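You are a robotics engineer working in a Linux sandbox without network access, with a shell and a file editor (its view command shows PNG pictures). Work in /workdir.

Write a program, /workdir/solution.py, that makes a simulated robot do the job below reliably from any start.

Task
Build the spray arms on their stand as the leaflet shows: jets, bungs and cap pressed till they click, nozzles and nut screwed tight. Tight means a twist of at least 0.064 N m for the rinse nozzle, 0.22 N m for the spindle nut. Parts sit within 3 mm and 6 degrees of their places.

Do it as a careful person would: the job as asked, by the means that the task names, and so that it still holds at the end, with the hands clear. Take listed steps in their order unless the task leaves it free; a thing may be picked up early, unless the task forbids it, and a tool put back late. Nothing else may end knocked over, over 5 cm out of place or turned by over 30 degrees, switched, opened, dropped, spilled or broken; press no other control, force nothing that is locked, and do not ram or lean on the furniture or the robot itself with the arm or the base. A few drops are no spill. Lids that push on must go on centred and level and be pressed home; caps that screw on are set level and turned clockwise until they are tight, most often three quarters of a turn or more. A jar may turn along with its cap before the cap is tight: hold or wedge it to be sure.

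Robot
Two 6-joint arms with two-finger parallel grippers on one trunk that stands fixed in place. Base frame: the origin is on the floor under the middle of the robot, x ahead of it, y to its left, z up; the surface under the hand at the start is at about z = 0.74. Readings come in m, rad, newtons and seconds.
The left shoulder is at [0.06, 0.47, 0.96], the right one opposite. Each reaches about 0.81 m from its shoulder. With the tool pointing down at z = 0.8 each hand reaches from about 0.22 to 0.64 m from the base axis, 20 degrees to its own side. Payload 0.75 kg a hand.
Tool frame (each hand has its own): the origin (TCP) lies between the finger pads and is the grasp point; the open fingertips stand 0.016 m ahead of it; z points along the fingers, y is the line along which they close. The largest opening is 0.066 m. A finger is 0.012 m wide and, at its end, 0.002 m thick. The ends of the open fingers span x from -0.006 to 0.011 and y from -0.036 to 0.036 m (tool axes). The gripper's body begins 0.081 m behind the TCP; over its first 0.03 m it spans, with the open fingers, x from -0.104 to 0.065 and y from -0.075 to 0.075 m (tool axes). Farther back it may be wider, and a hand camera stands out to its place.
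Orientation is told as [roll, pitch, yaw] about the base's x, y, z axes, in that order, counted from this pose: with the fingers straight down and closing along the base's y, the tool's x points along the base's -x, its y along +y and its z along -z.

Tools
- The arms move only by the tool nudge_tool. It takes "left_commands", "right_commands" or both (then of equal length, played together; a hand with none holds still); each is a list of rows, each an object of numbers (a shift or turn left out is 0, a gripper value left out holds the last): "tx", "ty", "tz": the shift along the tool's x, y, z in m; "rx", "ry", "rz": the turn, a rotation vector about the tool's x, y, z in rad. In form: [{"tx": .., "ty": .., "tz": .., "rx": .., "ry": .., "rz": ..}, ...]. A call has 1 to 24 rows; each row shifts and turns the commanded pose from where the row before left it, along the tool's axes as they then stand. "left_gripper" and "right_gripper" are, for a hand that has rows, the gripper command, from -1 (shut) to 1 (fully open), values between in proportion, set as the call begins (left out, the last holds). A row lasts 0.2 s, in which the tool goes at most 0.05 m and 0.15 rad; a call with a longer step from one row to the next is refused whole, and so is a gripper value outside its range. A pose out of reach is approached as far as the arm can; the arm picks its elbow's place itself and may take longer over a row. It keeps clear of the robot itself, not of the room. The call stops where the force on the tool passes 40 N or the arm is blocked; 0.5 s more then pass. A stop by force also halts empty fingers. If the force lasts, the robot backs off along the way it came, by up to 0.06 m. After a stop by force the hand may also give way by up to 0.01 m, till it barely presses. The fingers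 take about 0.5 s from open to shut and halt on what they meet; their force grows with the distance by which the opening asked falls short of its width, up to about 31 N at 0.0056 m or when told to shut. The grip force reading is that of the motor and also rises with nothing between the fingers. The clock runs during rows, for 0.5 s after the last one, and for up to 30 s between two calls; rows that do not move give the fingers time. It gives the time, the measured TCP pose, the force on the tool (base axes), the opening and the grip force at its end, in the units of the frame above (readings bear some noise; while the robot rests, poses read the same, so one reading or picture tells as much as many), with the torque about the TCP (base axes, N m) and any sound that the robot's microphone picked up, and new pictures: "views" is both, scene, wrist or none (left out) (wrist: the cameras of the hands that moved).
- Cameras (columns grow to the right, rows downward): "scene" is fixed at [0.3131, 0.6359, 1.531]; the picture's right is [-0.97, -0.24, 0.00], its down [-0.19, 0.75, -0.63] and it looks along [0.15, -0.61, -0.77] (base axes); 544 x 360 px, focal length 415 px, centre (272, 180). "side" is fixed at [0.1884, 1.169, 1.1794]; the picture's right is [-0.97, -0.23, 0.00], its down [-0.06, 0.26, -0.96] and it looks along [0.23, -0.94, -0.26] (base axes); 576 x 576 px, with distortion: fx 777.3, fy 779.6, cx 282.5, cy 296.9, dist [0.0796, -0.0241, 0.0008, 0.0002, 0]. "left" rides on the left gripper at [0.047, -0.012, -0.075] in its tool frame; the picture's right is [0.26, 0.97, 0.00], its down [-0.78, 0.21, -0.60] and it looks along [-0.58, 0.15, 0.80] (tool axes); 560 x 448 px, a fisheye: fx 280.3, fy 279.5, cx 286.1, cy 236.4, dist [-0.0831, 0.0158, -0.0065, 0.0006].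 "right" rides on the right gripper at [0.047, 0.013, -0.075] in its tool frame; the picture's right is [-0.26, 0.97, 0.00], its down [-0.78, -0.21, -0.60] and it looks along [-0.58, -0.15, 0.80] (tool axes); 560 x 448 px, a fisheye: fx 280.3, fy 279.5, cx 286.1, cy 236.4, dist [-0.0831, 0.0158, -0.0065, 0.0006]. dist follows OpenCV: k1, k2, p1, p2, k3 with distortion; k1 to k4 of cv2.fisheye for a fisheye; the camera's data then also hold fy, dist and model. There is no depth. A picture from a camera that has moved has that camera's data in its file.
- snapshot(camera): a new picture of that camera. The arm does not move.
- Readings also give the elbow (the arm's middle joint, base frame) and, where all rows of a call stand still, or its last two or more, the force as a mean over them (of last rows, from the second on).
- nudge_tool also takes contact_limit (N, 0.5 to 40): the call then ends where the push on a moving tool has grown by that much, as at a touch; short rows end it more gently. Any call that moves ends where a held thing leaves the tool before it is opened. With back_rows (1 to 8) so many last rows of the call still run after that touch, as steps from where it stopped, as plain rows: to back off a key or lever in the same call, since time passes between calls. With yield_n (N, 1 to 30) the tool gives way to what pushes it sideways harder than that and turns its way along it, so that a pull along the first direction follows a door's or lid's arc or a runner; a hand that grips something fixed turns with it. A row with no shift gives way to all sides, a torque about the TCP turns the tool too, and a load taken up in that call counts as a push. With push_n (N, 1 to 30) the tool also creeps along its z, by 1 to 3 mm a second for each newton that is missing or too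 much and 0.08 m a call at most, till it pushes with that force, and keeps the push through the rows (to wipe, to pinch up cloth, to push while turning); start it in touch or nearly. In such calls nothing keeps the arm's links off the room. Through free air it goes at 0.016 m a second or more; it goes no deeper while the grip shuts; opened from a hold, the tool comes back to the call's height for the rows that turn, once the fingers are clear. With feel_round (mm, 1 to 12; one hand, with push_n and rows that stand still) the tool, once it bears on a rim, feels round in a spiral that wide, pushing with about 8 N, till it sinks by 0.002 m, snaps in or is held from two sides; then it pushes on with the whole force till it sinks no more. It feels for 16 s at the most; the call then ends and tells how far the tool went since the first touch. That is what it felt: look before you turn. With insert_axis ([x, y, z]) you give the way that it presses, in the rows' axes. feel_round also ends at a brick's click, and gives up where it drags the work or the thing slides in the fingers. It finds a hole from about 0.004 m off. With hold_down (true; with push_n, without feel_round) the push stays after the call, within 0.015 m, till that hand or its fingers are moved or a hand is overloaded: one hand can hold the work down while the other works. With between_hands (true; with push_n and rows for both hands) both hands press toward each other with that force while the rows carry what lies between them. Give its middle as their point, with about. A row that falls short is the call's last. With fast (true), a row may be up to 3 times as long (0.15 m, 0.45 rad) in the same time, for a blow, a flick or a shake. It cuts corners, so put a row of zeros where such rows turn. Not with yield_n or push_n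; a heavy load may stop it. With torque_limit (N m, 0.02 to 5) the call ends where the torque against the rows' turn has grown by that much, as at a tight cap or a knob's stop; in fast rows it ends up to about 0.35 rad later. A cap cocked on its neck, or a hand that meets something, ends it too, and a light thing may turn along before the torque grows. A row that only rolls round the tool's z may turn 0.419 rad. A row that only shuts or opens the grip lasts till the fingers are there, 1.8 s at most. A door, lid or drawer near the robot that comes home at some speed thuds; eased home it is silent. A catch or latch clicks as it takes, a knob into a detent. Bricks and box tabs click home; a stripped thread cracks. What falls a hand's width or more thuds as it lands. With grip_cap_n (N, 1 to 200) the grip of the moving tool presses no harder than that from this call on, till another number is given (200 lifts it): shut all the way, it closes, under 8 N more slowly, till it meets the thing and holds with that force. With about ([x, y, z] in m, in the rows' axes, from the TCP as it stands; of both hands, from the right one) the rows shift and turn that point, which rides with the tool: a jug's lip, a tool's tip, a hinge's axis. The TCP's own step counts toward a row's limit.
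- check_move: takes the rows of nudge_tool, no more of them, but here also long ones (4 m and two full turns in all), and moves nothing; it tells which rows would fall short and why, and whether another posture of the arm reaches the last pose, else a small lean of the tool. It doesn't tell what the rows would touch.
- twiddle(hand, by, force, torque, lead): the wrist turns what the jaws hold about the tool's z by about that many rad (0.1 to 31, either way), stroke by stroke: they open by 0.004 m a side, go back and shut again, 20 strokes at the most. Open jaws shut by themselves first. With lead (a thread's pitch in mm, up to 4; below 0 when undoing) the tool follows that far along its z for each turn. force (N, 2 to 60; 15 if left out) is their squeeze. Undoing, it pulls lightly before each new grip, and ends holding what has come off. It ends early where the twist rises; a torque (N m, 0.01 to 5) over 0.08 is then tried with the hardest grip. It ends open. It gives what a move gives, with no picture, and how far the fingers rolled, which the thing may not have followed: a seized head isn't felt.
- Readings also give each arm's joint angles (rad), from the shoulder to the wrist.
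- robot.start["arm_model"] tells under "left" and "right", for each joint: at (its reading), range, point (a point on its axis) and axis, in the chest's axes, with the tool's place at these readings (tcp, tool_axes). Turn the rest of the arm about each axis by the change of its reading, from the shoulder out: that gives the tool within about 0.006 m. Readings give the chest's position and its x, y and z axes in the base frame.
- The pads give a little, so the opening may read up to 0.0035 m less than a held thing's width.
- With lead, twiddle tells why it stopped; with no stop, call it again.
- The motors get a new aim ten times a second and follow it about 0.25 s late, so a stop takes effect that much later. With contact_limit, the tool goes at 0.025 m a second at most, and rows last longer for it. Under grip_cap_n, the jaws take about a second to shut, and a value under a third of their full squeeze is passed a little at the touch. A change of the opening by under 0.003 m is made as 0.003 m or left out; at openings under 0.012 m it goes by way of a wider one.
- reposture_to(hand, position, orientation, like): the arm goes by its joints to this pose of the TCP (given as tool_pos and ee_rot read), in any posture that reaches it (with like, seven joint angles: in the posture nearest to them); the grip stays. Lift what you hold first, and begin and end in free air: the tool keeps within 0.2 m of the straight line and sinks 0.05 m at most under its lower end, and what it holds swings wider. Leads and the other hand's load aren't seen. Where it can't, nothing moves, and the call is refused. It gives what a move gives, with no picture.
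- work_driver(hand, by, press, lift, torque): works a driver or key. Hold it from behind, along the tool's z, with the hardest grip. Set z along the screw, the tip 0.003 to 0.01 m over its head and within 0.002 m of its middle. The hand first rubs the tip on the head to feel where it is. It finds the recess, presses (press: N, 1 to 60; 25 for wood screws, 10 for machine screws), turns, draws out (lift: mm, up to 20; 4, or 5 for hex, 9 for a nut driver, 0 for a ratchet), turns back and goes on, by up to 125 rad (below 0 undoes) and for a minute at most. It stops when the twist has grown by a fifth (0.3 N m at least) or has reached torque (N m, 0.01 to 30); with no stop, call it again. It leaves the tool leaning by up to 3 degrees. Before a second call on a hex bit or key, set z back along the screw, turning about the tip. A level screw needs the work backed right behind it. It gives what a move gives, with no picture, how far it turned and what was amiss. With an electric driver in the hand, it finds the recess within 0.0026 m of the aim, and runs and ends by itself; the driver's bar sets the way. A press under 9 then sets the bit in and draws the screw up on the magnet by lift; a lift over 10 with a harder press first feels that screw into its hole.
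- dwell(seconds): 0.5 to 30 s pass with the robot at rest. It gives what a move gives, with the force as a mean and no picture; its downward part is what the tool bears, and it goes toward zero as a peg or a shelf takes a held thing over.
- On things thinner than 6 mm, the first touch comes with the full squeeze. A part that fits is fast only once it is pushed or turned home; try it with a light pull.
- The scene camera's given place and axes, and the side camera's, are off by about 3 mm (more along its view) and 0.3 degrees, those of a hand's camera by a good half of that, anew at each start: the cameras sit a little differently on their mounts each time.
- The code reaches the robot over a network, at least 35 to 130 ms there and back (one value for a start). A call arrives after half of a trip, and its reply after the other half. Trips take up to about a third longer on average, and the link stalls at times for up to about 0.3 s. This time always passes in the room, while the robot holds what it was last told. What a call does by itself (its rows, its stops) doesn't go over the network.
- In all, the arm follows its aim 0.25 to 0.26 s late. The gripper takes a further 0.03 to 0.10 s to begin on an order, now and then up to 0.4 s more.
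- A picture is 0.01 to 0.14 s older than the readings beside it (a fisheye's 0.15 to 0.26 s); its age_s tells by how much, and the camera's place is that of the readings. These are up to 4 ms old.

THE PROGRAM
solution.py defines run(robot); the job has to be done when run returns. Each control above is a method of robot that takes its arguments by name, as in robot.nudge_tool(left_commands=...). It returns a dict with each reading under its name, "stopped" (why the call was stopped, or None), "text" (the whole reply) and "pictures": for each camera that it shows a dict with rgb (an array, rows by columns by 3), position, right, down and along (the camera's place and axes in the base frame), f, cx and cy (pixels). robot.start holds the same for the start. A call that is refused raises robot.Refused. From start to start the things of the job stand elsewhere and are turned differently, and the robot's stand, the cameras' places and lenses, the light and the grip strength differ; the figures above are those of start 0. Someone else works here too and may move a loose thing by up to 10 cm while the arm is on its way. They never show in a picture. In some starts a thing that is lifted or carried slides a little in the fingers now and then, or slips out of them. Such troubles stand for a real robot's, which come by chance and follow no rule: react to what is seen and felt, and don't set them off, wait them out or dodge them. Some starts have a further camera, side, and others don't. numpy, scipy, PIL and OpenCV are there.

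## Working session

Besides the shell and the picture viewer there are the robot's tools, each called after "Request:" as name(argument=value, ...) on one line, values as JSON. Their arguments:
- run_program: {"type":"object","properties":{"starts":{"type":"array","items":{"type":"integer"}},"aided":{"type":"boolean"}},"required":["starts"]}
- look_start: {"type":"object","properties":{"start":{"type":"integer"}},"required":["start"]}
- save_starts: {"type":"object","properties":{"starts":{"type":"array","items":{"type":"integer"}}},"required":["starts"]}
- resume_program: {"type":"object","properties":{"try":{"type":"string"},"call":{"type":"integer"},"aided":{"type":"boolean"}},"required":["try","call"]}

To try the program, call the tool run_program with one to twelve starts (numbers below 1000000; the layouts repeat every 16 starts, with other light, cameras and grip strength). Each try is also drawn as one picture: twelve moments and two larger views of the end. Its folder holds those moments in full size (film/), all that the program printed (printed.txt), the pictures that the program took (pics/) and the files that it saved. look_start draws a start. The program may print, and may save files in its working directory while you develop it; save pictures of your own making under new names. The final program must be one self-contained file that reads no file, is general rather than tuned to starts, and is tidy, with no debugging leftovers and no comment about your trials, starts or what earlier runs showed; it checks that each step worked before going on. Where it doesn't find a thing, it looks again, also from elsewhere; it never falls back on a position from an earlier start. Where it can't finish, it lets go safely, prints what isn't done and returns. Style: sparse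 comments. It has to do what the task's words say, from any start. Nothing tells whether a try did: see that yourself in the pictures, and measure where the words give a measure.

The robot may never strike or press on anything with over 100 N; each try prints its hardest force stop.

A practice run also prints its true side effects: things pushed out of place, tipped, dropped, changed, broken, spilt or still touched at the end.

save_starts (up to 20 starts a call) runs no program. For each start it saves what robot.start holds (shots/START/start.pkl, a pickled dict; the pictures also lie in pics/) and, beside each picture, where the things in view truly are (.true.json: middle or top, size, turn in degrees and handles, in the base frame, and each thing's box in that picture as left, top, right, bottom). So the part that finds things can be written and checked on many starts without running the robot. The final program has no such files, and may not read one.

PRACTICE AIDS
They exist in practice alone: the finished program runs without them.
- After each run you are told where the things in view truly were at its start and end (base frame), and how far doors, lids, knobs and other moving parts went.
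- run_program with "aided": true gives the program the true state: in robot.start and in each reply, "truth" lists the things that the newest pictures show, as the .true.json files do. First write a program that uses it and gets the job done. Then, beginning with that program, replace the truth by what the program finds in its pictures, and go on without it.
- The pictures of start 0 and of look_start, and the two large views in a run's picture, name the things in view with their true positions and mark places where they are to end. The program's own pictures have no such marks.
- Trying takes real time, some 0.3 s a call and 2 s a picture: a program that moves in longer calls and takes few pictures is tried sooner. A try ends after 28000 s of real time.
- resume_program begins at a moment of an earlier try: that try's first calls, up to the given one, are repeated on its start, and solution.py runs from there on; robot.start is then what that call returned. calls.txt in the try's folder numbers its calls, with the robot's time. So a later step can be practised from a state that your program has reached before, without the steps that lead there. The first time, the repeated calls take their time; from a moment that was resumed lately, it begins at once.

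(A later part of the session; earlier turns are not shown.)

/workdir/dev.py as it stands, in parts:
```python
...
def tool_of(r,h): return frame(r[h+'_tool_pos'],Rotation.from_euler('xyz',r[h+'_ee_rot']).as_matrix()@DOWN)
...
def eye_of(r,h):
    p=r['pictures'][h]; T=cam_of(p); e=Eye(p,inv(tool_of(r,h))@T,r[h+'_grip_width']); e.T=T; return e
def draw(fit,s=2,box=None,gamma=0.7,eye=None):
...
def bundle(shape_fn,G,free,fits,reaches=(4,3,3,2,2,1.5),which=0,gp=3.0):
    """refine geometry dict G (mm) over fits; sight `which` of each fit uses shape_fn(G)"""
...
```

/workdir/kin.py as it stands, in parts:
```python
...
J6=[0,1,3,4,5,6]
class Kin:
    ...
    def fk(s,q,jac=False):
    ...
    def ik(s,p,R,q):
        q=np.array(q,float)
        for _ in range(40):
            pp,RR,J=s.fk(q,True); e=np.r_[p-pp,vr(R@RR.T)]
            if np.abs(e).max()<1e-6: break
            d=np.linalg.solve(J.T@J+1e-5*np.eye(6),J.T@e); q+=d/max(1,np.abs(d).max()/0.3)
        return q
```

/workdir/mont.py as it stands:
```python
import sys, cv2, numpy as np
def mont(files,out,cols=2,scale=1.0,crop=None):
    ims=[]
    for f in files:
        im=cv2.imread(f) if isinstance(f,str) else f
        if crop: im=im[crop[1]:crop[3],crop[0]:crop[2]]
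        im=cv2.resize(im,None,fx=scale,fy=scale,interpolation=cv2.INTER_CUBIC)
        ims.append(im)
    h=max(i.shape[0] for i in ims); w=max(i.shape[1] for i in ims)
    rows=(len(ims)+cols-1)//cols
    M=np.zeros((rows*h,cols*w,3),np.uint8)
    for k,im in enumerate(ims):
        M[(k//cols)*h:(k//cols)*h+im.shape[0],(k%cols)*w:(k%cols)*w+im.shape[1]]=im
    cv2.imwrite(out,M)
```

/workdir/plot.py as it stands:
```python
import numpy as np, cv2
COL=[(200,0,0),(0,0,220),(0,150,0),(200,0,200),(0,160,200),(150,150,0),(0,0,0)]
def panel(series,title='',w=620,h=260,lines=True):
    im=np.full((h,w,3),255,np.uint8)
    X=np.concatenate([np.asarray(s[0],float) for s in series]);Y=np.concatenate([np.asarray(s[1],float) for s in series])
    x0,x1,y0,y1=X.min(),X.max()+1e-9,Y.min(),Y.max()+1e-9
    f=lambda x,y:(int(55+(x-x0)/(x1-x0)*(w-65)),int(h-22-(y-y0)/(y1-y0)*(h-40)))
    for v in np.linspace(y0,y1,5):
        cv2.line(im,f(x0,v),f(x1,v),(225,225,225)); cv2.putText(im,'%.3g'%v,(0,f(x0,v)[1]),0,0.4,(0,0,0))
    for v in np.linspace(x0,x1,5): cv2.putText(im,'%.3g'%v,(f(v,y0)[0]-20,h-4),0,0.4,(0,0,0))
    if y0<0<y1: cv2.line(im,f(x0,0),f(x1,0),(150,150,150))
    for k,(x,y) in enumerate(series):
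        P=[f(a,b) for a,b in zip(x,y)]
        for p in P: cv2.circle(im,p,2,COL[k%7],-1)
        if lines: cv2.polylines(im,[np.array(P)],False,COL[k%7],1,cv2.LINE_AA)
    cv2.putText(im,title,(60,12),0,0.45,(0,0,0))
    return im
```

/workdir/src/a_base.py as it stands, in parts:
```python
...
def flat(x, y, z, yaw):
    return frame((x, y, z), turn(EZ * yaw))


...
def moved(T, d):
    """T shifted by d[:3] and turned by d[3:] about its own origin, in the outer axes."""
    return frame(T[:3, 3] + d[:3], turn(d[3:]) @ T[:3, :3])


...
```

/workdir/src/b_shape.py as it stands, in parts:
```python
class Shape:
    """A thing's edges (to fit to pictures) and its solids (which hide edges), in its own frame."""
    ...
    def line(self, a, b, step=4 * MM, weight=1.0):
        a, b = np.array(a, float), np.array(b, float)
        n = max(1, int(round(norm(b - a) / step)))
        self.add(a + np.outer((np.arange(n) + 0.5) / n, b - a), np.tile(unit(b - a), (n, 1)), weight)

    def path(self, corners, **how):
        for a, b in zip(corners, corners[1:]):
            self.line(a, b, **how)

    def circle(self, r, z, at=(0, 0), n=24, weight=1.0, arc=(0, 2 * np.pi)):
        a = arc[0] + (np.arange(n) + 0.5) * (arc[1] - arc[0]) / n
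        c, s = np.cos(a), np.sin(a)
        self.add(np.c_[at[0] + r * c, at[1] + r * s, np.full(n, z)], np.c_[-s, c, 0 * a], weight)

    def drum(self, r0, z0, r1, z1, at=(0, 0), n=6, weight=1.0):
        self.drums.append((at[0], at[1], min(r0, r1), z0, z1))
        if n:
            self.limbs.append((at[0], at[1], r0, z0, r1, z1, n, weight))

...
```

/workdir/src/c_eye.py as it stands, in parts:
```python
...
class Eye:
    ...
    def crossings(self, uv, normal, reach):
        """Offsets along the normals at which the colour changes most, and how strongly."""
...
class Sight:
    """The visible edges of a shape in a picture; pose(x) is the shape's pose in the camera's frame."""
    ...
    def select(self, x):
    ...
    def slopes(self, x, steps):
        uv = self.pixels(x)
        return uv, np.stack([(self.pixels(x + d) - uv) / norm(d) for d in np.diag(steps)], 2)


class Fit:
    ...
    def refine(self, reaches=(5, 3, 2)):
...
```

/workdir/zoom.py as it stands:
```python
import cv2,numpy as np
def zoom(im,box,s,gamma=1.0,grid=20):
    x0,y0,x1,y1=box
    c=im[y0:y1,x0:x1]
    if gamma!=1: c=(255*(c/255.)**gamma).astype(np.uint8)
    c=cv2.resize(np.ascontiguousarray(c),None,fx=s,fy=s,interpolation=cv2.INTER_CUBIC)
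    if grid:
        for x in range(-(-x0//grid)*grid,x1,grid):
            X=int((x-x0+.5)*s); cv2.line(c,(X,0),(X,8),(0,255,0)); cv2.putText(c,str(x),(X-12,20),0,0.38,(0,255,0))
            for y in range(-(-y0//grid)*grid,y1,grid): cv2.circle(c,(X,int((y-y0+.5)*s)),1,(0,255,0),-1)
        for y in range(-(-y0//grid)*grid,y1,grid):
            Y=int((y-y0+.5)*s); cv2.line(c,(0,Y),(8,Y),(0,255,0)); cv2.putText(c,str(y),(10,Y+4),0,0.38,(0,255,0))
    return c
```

View /workdir/v/a.png

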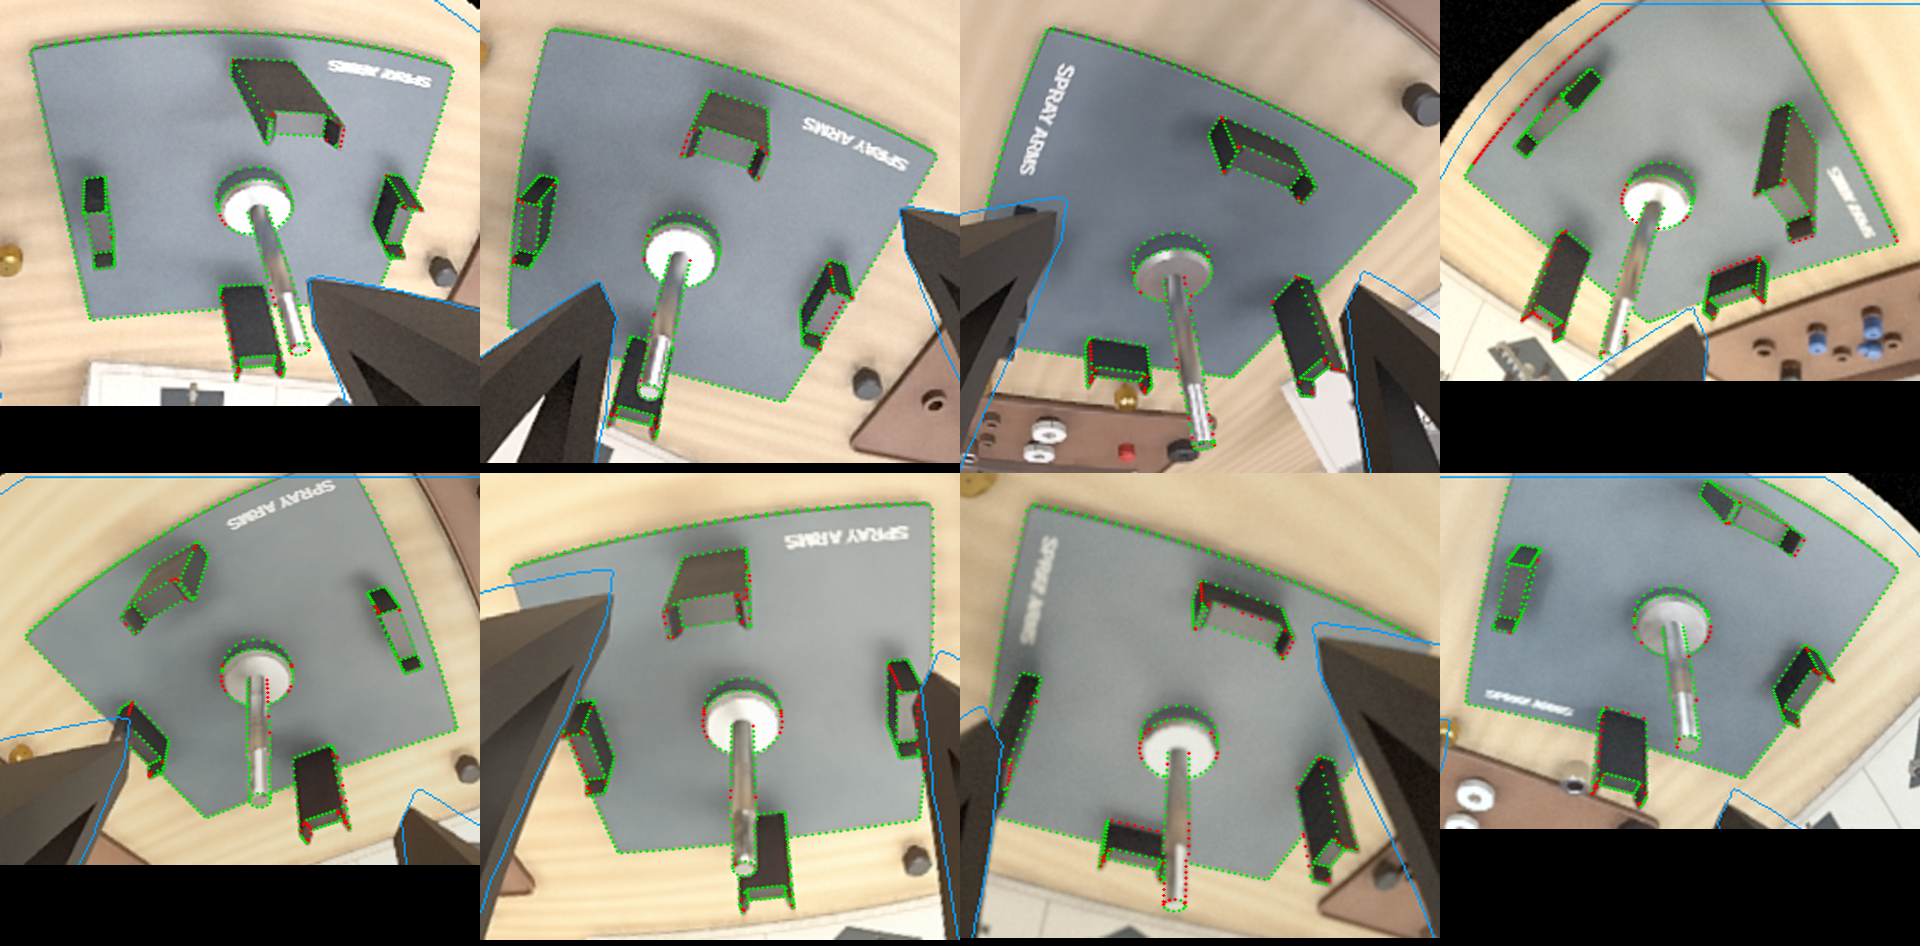

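```bash
cd /workdir; cat > cal1.py <<'E'
from dev import *
G=dict(ph=110,pb=110,pz=6,lowx=90,lowt=6,loww=21.5,lowo=22,lowz=30,lowe=40,lowi=17.5,highx=90,hight=6,highw=15.5,higho=16,highz=68,highe=78,highi=11.3,br=22,bz=19,btr=19.5,btz=22,sr=6,sz=92,tr=4.8,ttr=4,tz=122,z0=0)
def stand(G):
    g={k:v*MM for k,v in G.items()}; s=Shape(); h=g['ph']; z=g['pz']
    s.path([(h,h,z),(-h,h,z),(-h,-h,z),(h,-h,z),(h,h,z)],step=h/22)
    s.box((-h,-h,0),(h,h,z)); h=g['pb'];z0=g['z0']; s.path([(h,h,z0),(-h,h,z0),(-h,-h,z0),(h,-h,z0),(h,h,z0)],step=h/22,weight=0.4)
    for n,u,v in (('low',EX,EY),('high',EY,EX)):
        x,t,w,top,ear,inner,o=(g[n+k] for k in 'xtwzeio')
        for sg in (-1,1):
            P=lambda a,b,c:sg*u*(x+a*t)+v*b+EZ*c
            s.box(P(-1,-w,z),P(1,w,top))
            for b in (-1,1):
                s.box(P(-1,b*w,top),P(1,b*(inner+w)/2,(top+ear)/2))
                s.line(P(-1,b*o,ear),P(1,b*o,ear),t/2); s.line(P(-1,b*inner,top),P(1,b*inner,top),t/2); s.line(P(-1,b*w,z),P(1,b*w,z),t/2,0.5)
            for a in (-1,1):
                s.line(P(a,-inner,top),P(a,inner,top),inner/4); s.line(P(a,-w,z),P(a,w,z),w/4,0.5)
                for b in (-1,1):
                    s.line(P(a,b*w,z),P(a,b*w,top),(top-z)/10); s.line(P(a,b*o,ear),P(a,b*inner,top),(ear-top)/2); s.line(P(a,b*o,ear),P(a,b*w,top),(ear-top)/2)
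    s.circle(g['br'],z,weight=0.5);s.drum(g['br'],z,g['br'],g['bz'],n=3,weight=.5);s.circle(g['br'],g['bz'],n=24,weight=.5);s.circle(g['btr'],g['btz'],n=36);s.drum(g['btr'],g['bz'],g['btr'],g['btz'],n=0)
    s.drum(g['sr'],g['btz'],g['sr'],g['sz'],n=16,weight=.5);s.drum(g['tr'],g['sz'],g['tr'],g['tz']-MM,n=8,weight=.5);s.circle(g['ttr'],g['tz'],n=12); s.circle(g['sr'],g['sz'],n=12,weight=.5)
    return s
E
cat > cal2.py <<'E'
from cal1 import *
fits=[];meta=[]
old=pickle.load(open('poses.pkl','rb'));i=0
for s0 in (0,2,9):
    st,L=pickle.load(open(f'runs/005_start{s0}/log.pkl','rb'))
    t=[t for t in st['truth'] if 'stand' in t['name']][0]; TS=flat(*t['centre'][:2],TABLE,t['yaw']*DEG)
    sh=stand(G)
    for h in ('right','left'):
      for l in [l for l in L if l['r'].get('pictures') and l['hand']==h][:26]:
        e=eye_of(l['r'],h)
        f=Fit([Sight(e,sh,lambda x,e=e,TS=TS:inv(moved(e.T,x))@TS)],[.006]*3+[.05]*3); f.x=old[i][1].copy(); f.refine((6,4,3,2)); fits.append(f); meta.append(old[i][0]); i+=1
    del L
G=bundle(stand,G,[k for k in G if k not in('lowx','lowz')],fits[::2])
for f in fits: f.sights[0].shape=stand(G); f.refine((5,3,2,1.5))
print(np.percentile([f.share for f in fits],[0,10,50,100]))
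pickle.dump([(m,f.x,f.cov) for m,f in zip(meta,fits)],open('poses.pkl','wb'))
# residual lens model per camera
for k in range(6):
    H=np.zeros((5,5));b=np.zeros(5)
    for f in fits[k*26:k*26+26]:
        s=f.sights[0]; s.select(f.x); uv,J=s.slopes(f.x,f.steps); J=np.einsum('ij,ijk->ik',s.normal,J); o,g=s.eye.crossings(uv,s.normal,2)
        p=(np.minimum(g,60)/(1+(o/.6)**2)).argmax(1); r=o[np.arange(len(o)),p]; w=s.weight/(1+(r/.7)**2)**2*(g[np.arange(len(o)),p]>6)
        d=uv-s.eye.c; rr=(d**2).sum(1)/280**2; dn=(d*s.normal).sum(1)
        Jg=np.c_[dn/100,s.normal,dn*rr/100,d[:,0]*s.normal[:,0]/100]
        A=np.linalg.inv(J.T@(J*w[:,None])); B=J.T@(Jg*w[:,None]); H+=Jg.T@(Jg*w[:,None])-B.T@A@B; b+=Jg.T@(w*r)-B.T@A@J.T@(w*r)
    print(meta[k*26][:2],'f%,cx,cy,k1%,asp%',np.linalg.solve(H,b),np.sqrt(np.diag(np.linalg.inv(H)))*.5,np.mean([f.rms for f in fits[k*26:k*26+26]]))
o=np.argsort([f.share for f in fits])
mont([draw(fits[i],630) for i in o[:3]],'v/a.png',3)
E
time python3 cal2.py
```

```text
median |r| 0.2500465012143992 inl 0.8932276310904366
{'ph': 110.89, 'pb': 110.97, 'pz': 5.93, 'lowx': 90.0, 'lowt': 5.9, 'loww': 21.45, 'lowo': 21.9, 'lowz': 30.0, 'lowe': 39.81, 'lowi': 17.54, 'highx': 90.07, 'hight': 5.84, 'highw': 15.52, 'higho': 16.03, 'highz': 68.3, 'highe': 78.23, 'highi': 11.23, 'br': 21.78, 'bz': 18.47, 'btr': 19.37, 'btz': 22.51, 'sr': 5.89, 'sz': 91.86, 'tr': 4.93, 'ttr': 3.92, 'tz': 121.48, 'z0': 0.2}
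sd {'ph': 0.03, 'pb': 0.07, 'pz': 0.07, 'lowt': 0.02, 'loww': 0.04, 'lowo': 0.05, 'lowe': 0.11, 'lowi': 0.07, 'highx': 0.04, 'hight': 0.02, 'highw': 0.03, 'higho': 0.05, 'highz': 0.08, 'highe': 0.12, 'highi': 0.05, 'br': 0.05, 'bz': 0.15, 'btr': 0.03, 'btz': 0.09, 'sr': 0.04, 'sz': 0.18, 'tr': 0.06, 'ttr': 0.06, 'tz': 0.1, 'z0': 0.24}
[0.771 0.826 0.887 0.948]
(0, 'right') f%,cx,cy,k1%,asp% [ 0.157  0.047 -0.272 -0.107  0.071] [0.083 0.215 0.328 0.056 0.028] 0.3582611309168416
(0, 'left') f%,cx,cy,k1%,asp% [ 0.061  0.613 -0.747 -0.062  0.071] [0.079 0.177 0.317 0.048 0.03 ] 0.3535634606064239
(2, 'right') f%,cx,cy,k1%,asp% [-0.037 -0.835 -0.761 -0.05   0.103] [0.086 0.217 0.382 0.054 0.034] 0.37833055879014676
(2, 'left') f%,cx,cy,k1%,asp% [ 0.047  0.174 -0.563 -0.049  0.061] [0.077 0.187 0.343 0.051 0.03 ] 0.35312566506367254
(9, 'right') f%,cx,cy,k1%,asp% [ 0.193 -0.445 -0.496 -0.092 -0.003] [0.101 0.24  0.368 0.061 0.032] 0.4133560870284265
(9, 'left') f%,cx,cy,k1%,asp% [ 0.092  0.055 -0.656  0.021  0.087] [0.075 0.189 0.326 0.046 0.03 ] 0.358166563306215
real	0m55.736s
user	0m47.515s
sys	0m8.322s
```

View /workdir/v/a.png

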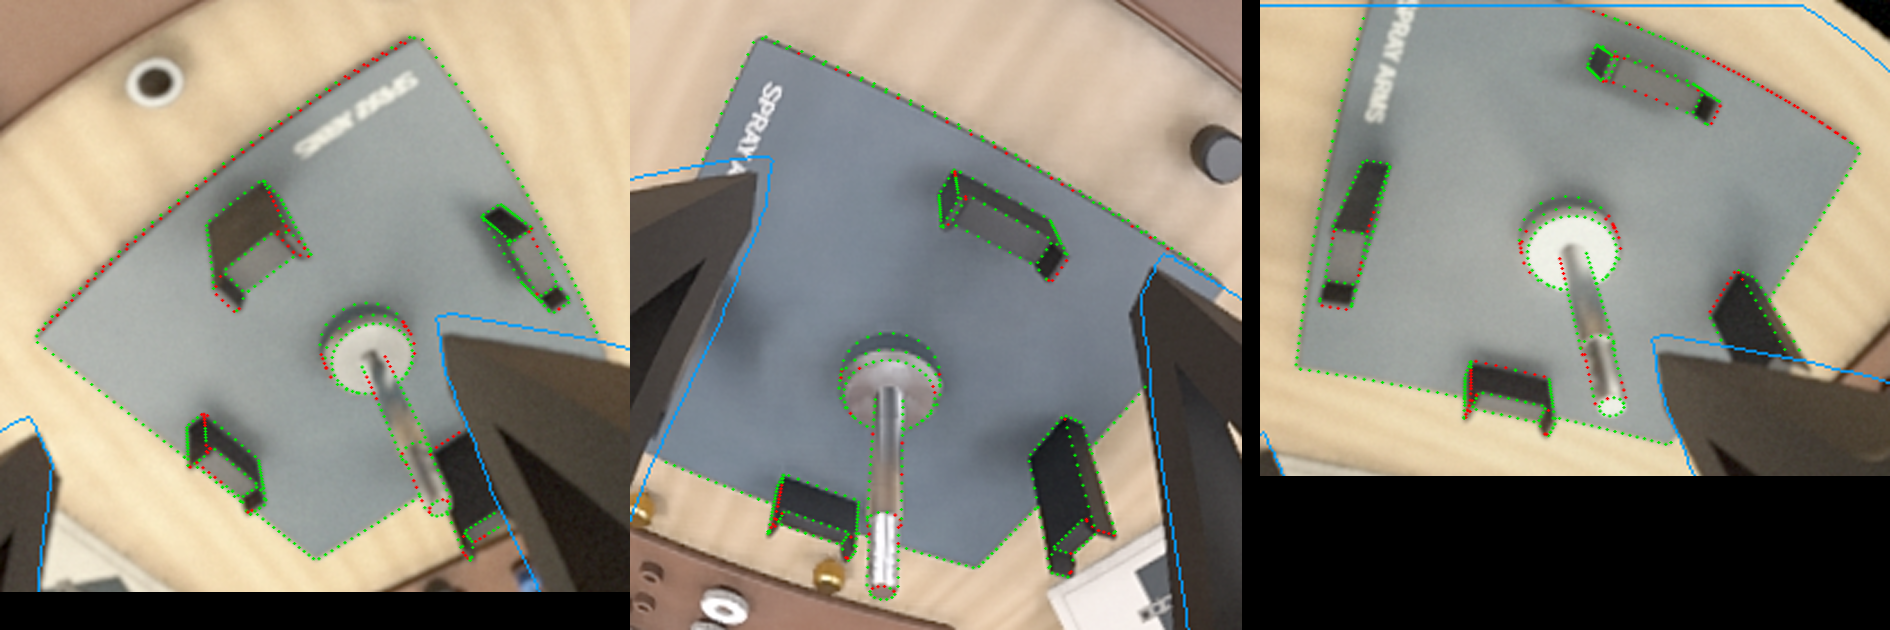

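```bash
cd /workdir; cat > cal3.py <<'E'
from dev import *
from kin import Kin,J6
from plot import panel
D=pickle.load(open('poses.pkl','rb'))
ims=[]
for k in range(6):
    d=D[k*26:k*26+26]; h=d[0][0][1]; K=Kin(d[0][0][6],np.array([0,0,.96]))
    rows=[];qprev=None
    for (s0,h,r,pc,Rc,T,_),x,cov in d:
        q=np.array(r[h+'_joint angles'])[J6]; p,R,J=K.fk(q,True)
        Jc=J.copy(); Jc[:3]+=np.cross(J[3:].T,T[:3,3]-p).T
        qc=K.ik(pc,Rc,q); qm=K.ik(np.array(r[h+'_tool_pos']),tool_of(r,h)[:3,:3],q)
        # gravity torques: point masses
        ms=[(0.9,None),]
        el=np.array(r[h+'_elbow']); sh=K.pt[1]; w=p-0.2*R[:,2]
        bodies=[(1,0.8,(sh+el)/2),(2,0.8,(el+w)/2),(5,0.9,p-0.11*R[:,2])]
        tau=np.zeros(6)
        for j in range(6):
            for last,m,c in bodies:
                if j<=last: tau[j]+=-(m*9.81)*(J[2,j]+np.cross(J[3:,j],c-p)[2])
        rows.append((x,cov,Jc,R,q,tau,qc-qm,T))
    def solve(feats):
        H=0;b=0;As=[]
        for x,cov,Jc,R,q,tau,e,T in rows:
            cols=[Jc/0.05*0.05**2]; cols=[Jc*0.04,np.vstack([R,np.zeros((3,3))])*0.002,np.vstack([np.zeros((3,3)),R])*0.003,np.eye(6)[:,[0,1,5]]*[.0004,.0004,.005]]
            if 'g' in feats: cols.append(Jc*tau*0.01)
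            if 's' in feats: cols.append(Jc*np.tanh(tau/0.05)*0.01)
            if 'e' in feats: cols.append(Jc*np.tanh(e/0.004)*0.005)
            if 'q' in feats: cols.append(Jc*(q-rows[0][4])*0.02)
            if 'z' in feats: cols.append(np.r_[T[:3,3]-[.47,0,.77],0,0,0][:,None]*0.01)
            A=np.hstack(cols); W=np.linalg.inv(cov+np.diag([.0005]*3+[.002]*3)**2); H=H+A.T@W@A; b=b+A.T@W@x; As.append(A)
        th=np.linalg.solve(H+np.eye(len(b)),b); res=np.array([r[0]-A@th for r,A in zip(rows,As)])
        return th,res
    print(d[0][0][:2],'raw sd',np.array([r[0] for r in rows]).std(0)*[1e3,1e3,1e3,57,57,57],'meas sd',np.sqrt(np.diag(rows[0][1]))*[1e3,1e3,1e3,57,57,57])
    for feats in ('','g','gs','ge','gq','gz','gseq'):
        th,res=solve(feats); print('  %-5s'%feats,res.std(0)*[1e3,1e3,1e3,57,57,57], 'off',(th[:6]*40).round(1),'mount',(th[6:9]*2).round(1),(th[15:]*10).round(1) if feats in('g','gz','ge') else '')
    dq=np.array([np.linalg.solve(r[2],r[0]) for r in rows])
E
python3 cal3.py
```

```text
(0, 'right') raw sd [1.58  1.163 0.868 0.409 0.396 0.254] meas sd [0.362 0.376 0.405 0.074 0.092 0.053]
        [1.068 0.99  0.749 0.119 0.124 0.091] off [  6.7   3.1  -5.5 -20.1  15.7 -38. ] mount [ 0.4 -0.9 -1. ] 
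  g     [0.99  0.938 0.617 0.136 0.139 0.086] off [  6.6   7.5  24.6 -20.3  16.5 -37.3] mount [ 0.5 -0.9 -1.2] [ 0.  -0.3 -8.8 -0.7  2.8 -0. ]
  gs    [0.993 0.934 0.618 0.138 0.136 0.085] off [  6.6   6.9  24.7 -20.4  16.4 -37.5] mount [ 0.5 -0.9 -1.2] 
  ge    [0.955 0.885 0.571 0.14  0.142 0.089] off [  6.8   5.8  32.4 -20.   16.3 -37.2] mount [ 0.6 -1.  -1.2] [  0.   -0.1 -10.8  -1.6   2.3  -0.   -2.2  -1.4  -1.2   0.5   0.5   0.5]
  gq    [0.653 0.611 0.62  0.125 0.129 0.107] off [  8.7 -10.6   6.9 -21.9  18.1 -35.1] mount [-0.1 -0.9  1. ] 
  gz    [0.578 0.795 0.645 0.142 0.13  0.092] off [  6.3  14.3   2.2 -20.1  15.6 -36.2] mount [-0.6 -1.1  0.6] [ 0.  -0.9 -3.  -0.7  1.8 -0.  10.7]
  gseq  [0.675 0.605 0.592 0.127 0.124 0.106] off [  8.8 -10.7  15.6 -21.6  17.7 -35.1] mount [-0.  -0.9  1. ] 
(0, 'left') raw sd [0.733 0.777 0.994 0.358 0.497 0.477] meas sd [0.677 0.965 1.028 0.203 0.192 0.079]
        [0.667 0.732 0.761 0.086 0.13  0.108] off [ 15.3  11.1 -10.1 -64.6  26.4  14.1] mount [ 0.2  0.4 -0.8] 
  g     [0.655 0.7   0.681 0.089 0.135 0.108] off [ 15.2  20.5   5.2 -64.3  26.4  14.2] mount [ 0.3  0.4 -1.4] [ 0.  -0.8 -4.7 -4.5  1.1 -0. ]
  gs    [0.654 0.705 0.681 0.088 0.132 0.108] off [ 15.2  19.5   5.1 -64.3  26.4  14.7] mount [ 0.2  0.4 -1.4] 
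  ge    [0.632 0.701 0.686 0.088 0.137 0.102] off [ 15.2  19.8   7.1 -64.1  27.2  14.4] mount [ 0.3  0.4 -1.2] [ 0.  -0.7 -5.3 -2.7  2.6 -0.  -0.5 -0.1 -0.4  0.3  0.8 -2.2]
  gq    [0.566 0.413 0.576 0.083 0.129 0.115] off [ 14.9   8.5 -24.2 -63.7  32.   14.2] mount [-0.2  0.2  0.6] 
  gz    [0.574 0.526 0.648 0.087 0.133 0.107] off [ 13.5  28.3 -19.7 -63.8  24.6  13.6] mount [-0.8  0.4  0.2] [ 0.  -1.4  1.7 -4.9  1.4 -0.  12.2]
  gseq  [0.571 0.421 0.583 0.078 0.124 0.1  ] off [ 14.8   6.4 -22.  -63.7  33.1  15.8] mount [-0.3  0.1  1.2] 
(2, 'right') raw sd [1.164 1.664 1.193 0.299 0.156 0.416] meas sd [0.355 0.419 0.424 0.079 0.089 0.059]
        [0.642 1.231 0.992 0.105 0.096 0.074] off [ 23.1  -4.3   3.3 -40.8 -25.3   5.3] mount [ 2.7  2.1 -0.3] 
  g     [0.61  1.228 0.952 0.114 0.103 0.061] off [ 23.1  -3.8  16.3 -41.3 -24.    5.6] mount [ 2.6  2.1 -0.3] [ 0.  -0.  -3.5  7.1 -0.3 -0. ]
  gs    [0.609 1.218 0.94  0.115 0.107 0.058] off [ 23.1  -4.2  20.2 -41.8 -24.3   5.9] mount [ 2.6  2.2 -0.2] 
  ge    [0.628 1.132 0.88  0.114 0.099 0.071] off [ 22.9  -8.   19.5 -41.1 -24.2   5. ] mount [ 2.5  2.3 -0.3] [ 0.   0.4 -4.1  8.1 -1.8 -0.  -2.6 -1.4 -2.3  0.9 -1.6  0.9]
  gq    [0.609 0.89  0.774 0.096 0.09  0.1  ] off [ 25.5  13.4  13.6 -39.2 -27.1   8.8] mount [1.7 2.4 1.3] 
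  gz    [0.483 0.935 0.974 0.103 0.11  0.072] off [ 21.9   4.6  -9.7 -41.  -25.7   5.5] mount [1.5 1.7 1.6] [ 0.  -0.7  3.   6.9  1.  -0.  13. ]
  gseq  [0.585 0.851 0.715 0.105 0.099 0.097] off [ 25.4  12.9  15.3 -39.1 -27.6   9. ] mount [1.8 2.6 1.3] 
(2, 'left') raw sd [3.036 2.754 0.993 0.286 0.233 0.468] meas sd [0.367 0.391 0.414 0.075 0.093 0.052]
        [0.653 1.191 0.682 0.118 0.085 0.106] off [ 24.1  -8.   14.8 -37.7 -44.2  -6.5] mount [ 5.1 -1.1 -2.5] 
  g     [0.721 1.179 0.494 0.136 0.104 0.075] off [ 24.1 -20.6  32.2 -37.8 -42.7  -8.5] mount [ 5.2 -1.2 -1.8] [ 0.   1.3 -4.2  9.8  0.7 -0. ]
  gs    [0.721 1.178 0.494 0.136 0.105 0.075] off [ 24.1 -19.4  30.1 -37.8 -42.7  -8.5] mount [ 5.2 -1.2 -1.8] 
  ge    [0.71  1.156 0.481 0.135 0.104 0.077] off [ 24.2 -21.6  32.6 -37.6 -42.6  -8.6] mount [ 5.2 -1.2 -1.7] [ 0.   1.4 -4.1  9.2  0.7 -0.  -1.4 -0.3  0.1  1.4  0.3 -0.5]
  gq    [0.458 0.793 0.514 0.117 0.104 0.135] off [ 25.3 -22.6  23.6 -34.5 -39.7  -5.6] mount [ 4.6 -1.5  0.9] 
  gz    [0.516 0.727 0.496 0.111 0.11  0.095] off [ 23.3 -11.   -2.3 -37.6 -44.4  -8.5] mount [ 3.8 -1.2  0.8] [ 0.   0.5  4.7  8.4  0.4 -0.  16.2]
  gseq  [0.446 0.773 0.515 0.112 0.1   0.135] off [ 25.4 -21.7  22.8 -33.9 -39.4  -5.3] mount [ 4.5 -1.6  1. ] 
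(9, 'right') raw sd [2.379 1.281 1.021 0.548 0.571 0.452] meas sd [0.427 0.547 0.462 0.099 0.105 0.067]
        [0.848 0.71  0.747 0.133 0.072 0.104] off [ 19.7   7.7  -1.4 -61.6  -6.9 -73.3] mount [ 1.8  1.2 -2.7] 
  g     [0.794 0.689 0.62  0.13  0.083 0.1  ] off [ 19.7  13.2  27.7 -61.9  -5.7 -72.3] mount [ 1.8  1.1 -3.1] [ 0.  -0.4 -8.2  2.1 -1.9 -0. ]
  gs    [0.791 0.689 0.62  0.13  0.084 0.099] off [ 19.7  12.5  25.6 -61.9  -5.6 -72.2] mount [ 1.8  1.1 -3.1] 
  ge    [0.737 0.626 0.611 0.128 0.084 0.109] off [ 20.   12.3  32.7 -62.1  -6.  -72. ] mount [ 1.9  1.1 -3.2] [ 0.  -0.3 -9.4  2.2 -2.  -0.  -2.3 -0.4 -1.1 -0.5 -1.  -0.8]
  gq    [0.574 0.5   0.619 0.126 0.081 0.118] off [ 21.6  12.2  10.3 -61.9  -5.1 -69.8] mount [ 1.3  1.2 -1.5] 
  gz    [0.541 0.525 0.654 0.131 0.084 0.105] off [ 19.5  18.6  10.4 -61.7  -7.  -71.7] mount [ 0.8  1.1 -1.5] [ 0.  -0.8 -3.8  1.3 -1.  -0.  10.4]
  gseq  [0.552 0.476 0.597 0.121 0.084 0.116] off [ 21.7  10.4  12.4 -62.9  -5.8 -68.7] mount [ 1.3  1.3 -1.5] 
(9, 'left') raw sd [1.847 1.599 1.928 0.232 0.728 0.669] meas sd [0.444 0.455 0.487 0.096 0.107 0.061]
        [0.746 1.815 1.362 0.141 0.136 0.163] off [ -4.7 -27.9  31.   69.1 -67.4  20.7] mount [4.5 0.9 0.8] 
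  g     [0.857 1.765 1.023 0.192 0.13  0.123] off [ -4.9 -54.7  72.3  68.4 -64.1  14.1] mount [4.6 0.5 1.8] [  0.    2.8 -10.   19.2  -2.3  -0. ]
  gs    [0.861 1.741 1.019 0.195 0.141 0.124] off [ -4.9 -52.   68.7  68.4 -64.   13.1] mount [4.6 0.4 1.8] 
  ge    [0.822 1.643 1.02  0.182 0.125 0.117] off [ -4.8 -56.7  76.1  68.8 -64.8  14.5] mount [4.6 0.5 2.1] [  0.    2.8 -10.4  18.8  -1.3  -0.   -5.8  -0.1  -1.    4.   -1.    4.7]
  gq    [0.632 1.144 0.877 0.163 0.123 0.215] off [ -6.9   7.6  69.7  70.9 -67.7  17. ] mount [ 3.7 -0.2  5.5] 
  gz    [0.844 1.488 1.011 0.169 0.138 0.141] off [ -5.8 -44.9  43.7  68.9 -66.   13.5] mount [3.4 0.4 3.8] [ 0.   2.1 -2.9 18.2 -2.2 -0.  15.4]
  gseq  [0.602 1.128 0.857 0.16  0.119 0.204] off [ -6.8   7.   68.9  70.6 -69.9  17.4] mount [ 3.7 -0.2  5.1] 
```

```bash
cd /workdir && ls -la . src runs && cat src/a_base.py src/b_shape.py
```

```text
.:
total 864
drwxr-xr-x  8 agent agent   4096 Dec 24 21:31 .
drwxr-xr-x 22 root  root    4096 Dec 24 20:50 ..
-rw-r--r--  1 agent agent   1710 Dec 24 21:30 cal1.py
-rw-r--r--  1 agent agent   1779 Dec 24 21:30 cal2.py
-rw-r--r--  1 agent agent   2195 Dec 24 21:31 cal3.py
-rw-r--r--  1 agent agent   3610 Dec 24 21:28 dev.py
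-rw-r--r--  1 agent agent   1942 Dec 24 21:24 fing.py
-rw-r--r--  1 agent agent   1253 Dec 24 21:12 kin.py
-rw-r--r--  1 agent agent    601 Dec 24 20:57 mont.py
drwxr-xr-x  2 agent agent   4096 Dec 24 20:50 pics
-rw-r--r--  1 agent agent   1017 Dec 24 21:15 plot.py
-rw-r--r--  1 agent agent 791705 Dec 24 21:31 poses.pkl
drwxr-xr-x  8 agent agent   4096 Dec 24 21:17 runs
drwxr-xr-x 18 agent agent   4096 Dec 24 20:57 shots
-rw-r--r--  1 agent agent   2317 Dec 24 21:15 solution.py
drwxr-xr-x  2 agent agent   4096 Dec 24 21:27 src
drwxr-xr-x  3 agent agent   4096 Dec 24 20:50 start0
-rw-r--r--  1 agent agent    517 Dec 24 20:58 tr.py
-rw-r--r--  1 agent agent    535 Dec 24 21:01 und.py
drwxr-xr-x  2 agent agent   4096 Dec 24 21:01 v
-rw-r--r--  1 agent agent   1361 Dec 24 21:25 vis0.py
-rw-r--r--  1 agent agent    712 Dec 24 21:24 zoom.py

runs:
total 32
drwxr-xr-x 8 agent agent 4096 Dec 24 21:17 .
drwxr-xr-x 8 agent agent 4096 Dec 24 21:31 ..
drwxr-xr-x 3 agent agent 4096 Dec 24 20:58 002_start8
drwxr-xr-x 4 agent agent 4096 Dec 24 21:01 003_start0
drwxr-xr-x 4 agent agent 4096 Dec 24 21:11 004_start0
drwxr-xr-x 4 agent agent 4096 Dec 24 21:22 005_start0
drwxr-xr-x 4 agent agent 4096 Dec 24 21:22 005_start2
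drwxr-xr-x 4 agent agent 4096 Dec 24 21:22 005_start9

src:
total 28
drwxr-xr-x 2 agent agent  4096 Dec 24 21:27 .
drwxr-xr-x 8 agent agent  4096 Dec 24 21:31 ..
-rw-r--r-- 1 agent agent  1511 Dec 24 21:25 a_base.py
-rw-r--r-- 1 agent agent  3352 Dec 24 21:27 b_shape.py
-rw-r--r-- 1 agent agent 10261 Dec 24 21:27 c_eye.py
"""Builds the spray arm set on its stand, in the order of the leaflet."""
import cv2
import numpy as np
from scipy import ndimage
from scipy.spatial.transform import Rotation

MM = 1e-3
DEG = np.pi / 180
TABLE = 0.74
EX, EY, EZ = np.eye(3)
DOWN = np.diag([-1.0, 1.0, -1.0])
norm = np.linalg.norm


def unit(v):
    return v / (norm(v, axis=-1, keepdims=True) + 1e-12)


def turn(v):
    return cv2.Rodrigues(np.asarray(v, float))[0]


def turn_of(R):
    return Rotation.from_matrix(R).as_rotvec()


def turn_between(a, b):
    c = np.cross(a, b)
    if norm(c) < 1e-9:
        return np.eye(3) if a @ b > 0 else turn(np.pi * unit(np.cross(a, [0.6, 0.8, 0.01])))
    return turn(unit(c) * np.arctan2(norm(c), a @ b))


def frame(p=(0, 0, 0), R=None):
    T = np.eye(4)
    T[:3, 3] = p
    if R is not None:
        T[:3, :3] = R
    return T


def flat(x, y, z, yaw):
    return frame((x, y, z), turn(EZ * yaw))


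def inv(T):
    return frame(-T[:3, :3].T @ T[:3, 3], T[:3, :3].T)


def apply(T, P):
    return np.asarray(P) @ T[:3, :3].T + T[:3, 3]


def moved(T, d):
    """T shifted by d[:3] and turned by d[3:] about its own origin, in the outer axes."""
    return frame(T[:3, 3] + d[:3], turn(d[3:]) @ T[:3, :3])


def gap(A, B):
    return np.r_[A[:3, 3] - B[:3, 3], turn_of(A[:3, :3] @ B[:3, :3].T)]


def heading(v):
    return np.arctan2(v[1], v[0])


def along(a):
    return np.array([np.cos(a), np.sin(a), 0.0])


def wrap(a, period=2 * np.pi):
    return (a + period / 2) % period - period / 2


class Shape:
    """A thing's edges (to fit to pictures) and its solids (which hide edges), in its own frame."""

    def __init__(self):
        self.points, self.tangents, self.weights = np.zeros((0, 3)), np.zeros((0, 3)), np.zeros(0)
        self.limbs, self.boxes, self.drums = [], [], []

    def add(self, points, tangents, weight):
        self.points = np.vstack([self.points, points])
        self.tangents = np.vstack([self.tangents, tangents])
        self.weights = np.r_[self.weights, np.full(len(points), weight)]

    def line(self, a, b, step=4 * MM, weight=1.0):
        a, b = np.array(a, float), np.array(b, float)
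        n = max(1, int(round(norm(b - a) / step)))
        self.add(a + np.outer((np.arange(n) + 0.5) / n, b - a), np.tile(unit(b - a), (n, 1)), weight)

    def path(self, corners, **how):
        for a, b in zip(corners, corners[1:]):
            self.line(a, b, **how)

    def circle(self, r, z, at=(0, 0), n=24, weight=1.0, arc=(0, 2 * np.pi)):
        a = arc[0] + (np.arange(n) + 0.5) * (arc[1] - arc[0]) / n
        c, s = np.cos(a), np.sin(a)
        self.add(np.c_[at[0] + r * c, at[1] + r * s, np.full(n, z)], np.c_[-s, c, 0 * a], weight)

    def drum(self, r0, z0, r1, z1, at=(0, 0), n=6, weight=1.0):
        self.drums.append((at[0], at[1], min(r0, r1), z0, z1))
        if n:
            self.limbs.append((at[0], at[1], r0, z0, r1, z1, n, weight))

    def box(self, lo, hi):
        self.boxes.append((np.minimum(lo, hi), np.maximum(lo, hi)))

    def edges(self, eye):
        """Edge points, their directions and weights, as seen from the point eye."""
        P, D, W = [self.points], [self.tangents], [self.weights]
        for x, y, r0, z0, r1, z1, n, weight in self.limbs:
            d = np.hypot(eye[0] - x, eye[1] - y)
            c = (r0 + (r1 - r0) * (eye[2] - z0) / (z1 - z0)) / max(d, 1e-6)
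            if abs(c) > 0.9:
                continue
            for side in (-1, 1):
                u = along(np.arctan2(eye[1] - y, eye[0] - x) + side * np.arccos(c))
                a, b = u * r0 + (x, y, z0), u * r1 + (x, y, z1)
                P.append(a + np.outer((np.arange(n) + 0.5) / n, b - a))
                D.append(np.tile(unit(b - a), (n, 1)))
                W.append(np.full(n, weight))
        return np.vstack(P), np.vstack(D), np.concatenate(W)

    def hides(self, eye, P, grow=-0.15 * MM):
        """Which of the points lie behind one of the solids."""
        d = P - eye
        d = np.where(np.abs(d) < 1e-9, 1e-9, d)
        hidden = np.zeros(len(P), bool)
        for lo, hi in self.boxes:
            a, b = (lo - grow - eye) / d, (hi + grow - eye) / d
            t0, t1 = np.minimum(a, b).max(1), np.maximum(a, b).min(1)
            hidden |= (t0 < t1) & (t0 < 1) & (t1 > 0)
        A = d[:, 0] ** 2 + d[:, 1] ** 2
        for x, y, r, z0, z1 in self.drums:
            ox, oy = eye[0] - x, eye[1] - y
            B = ox * d[:, 0] + oy * d[:, 1]
            disc = B * B - A * (ox * ox + oy * oy - (r + grow) ** 2)
            root = np.sqrt(np.maximum(disc, 0))
            a, b = (z0 - grow - eye[2]) / d[:, 2], (z1 + grow - eye[2]) / d[:, 2]
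            t0 = np.maximum((-B - root) / A, np.minimum(a, b))
            t1 = np.minimum((-B + root) / A, np.maximum(a, b))
            hidden |= (disc > 0) & (t0 < t1) & (t0 < 1) & (t1 > 0)
        return hidden
```

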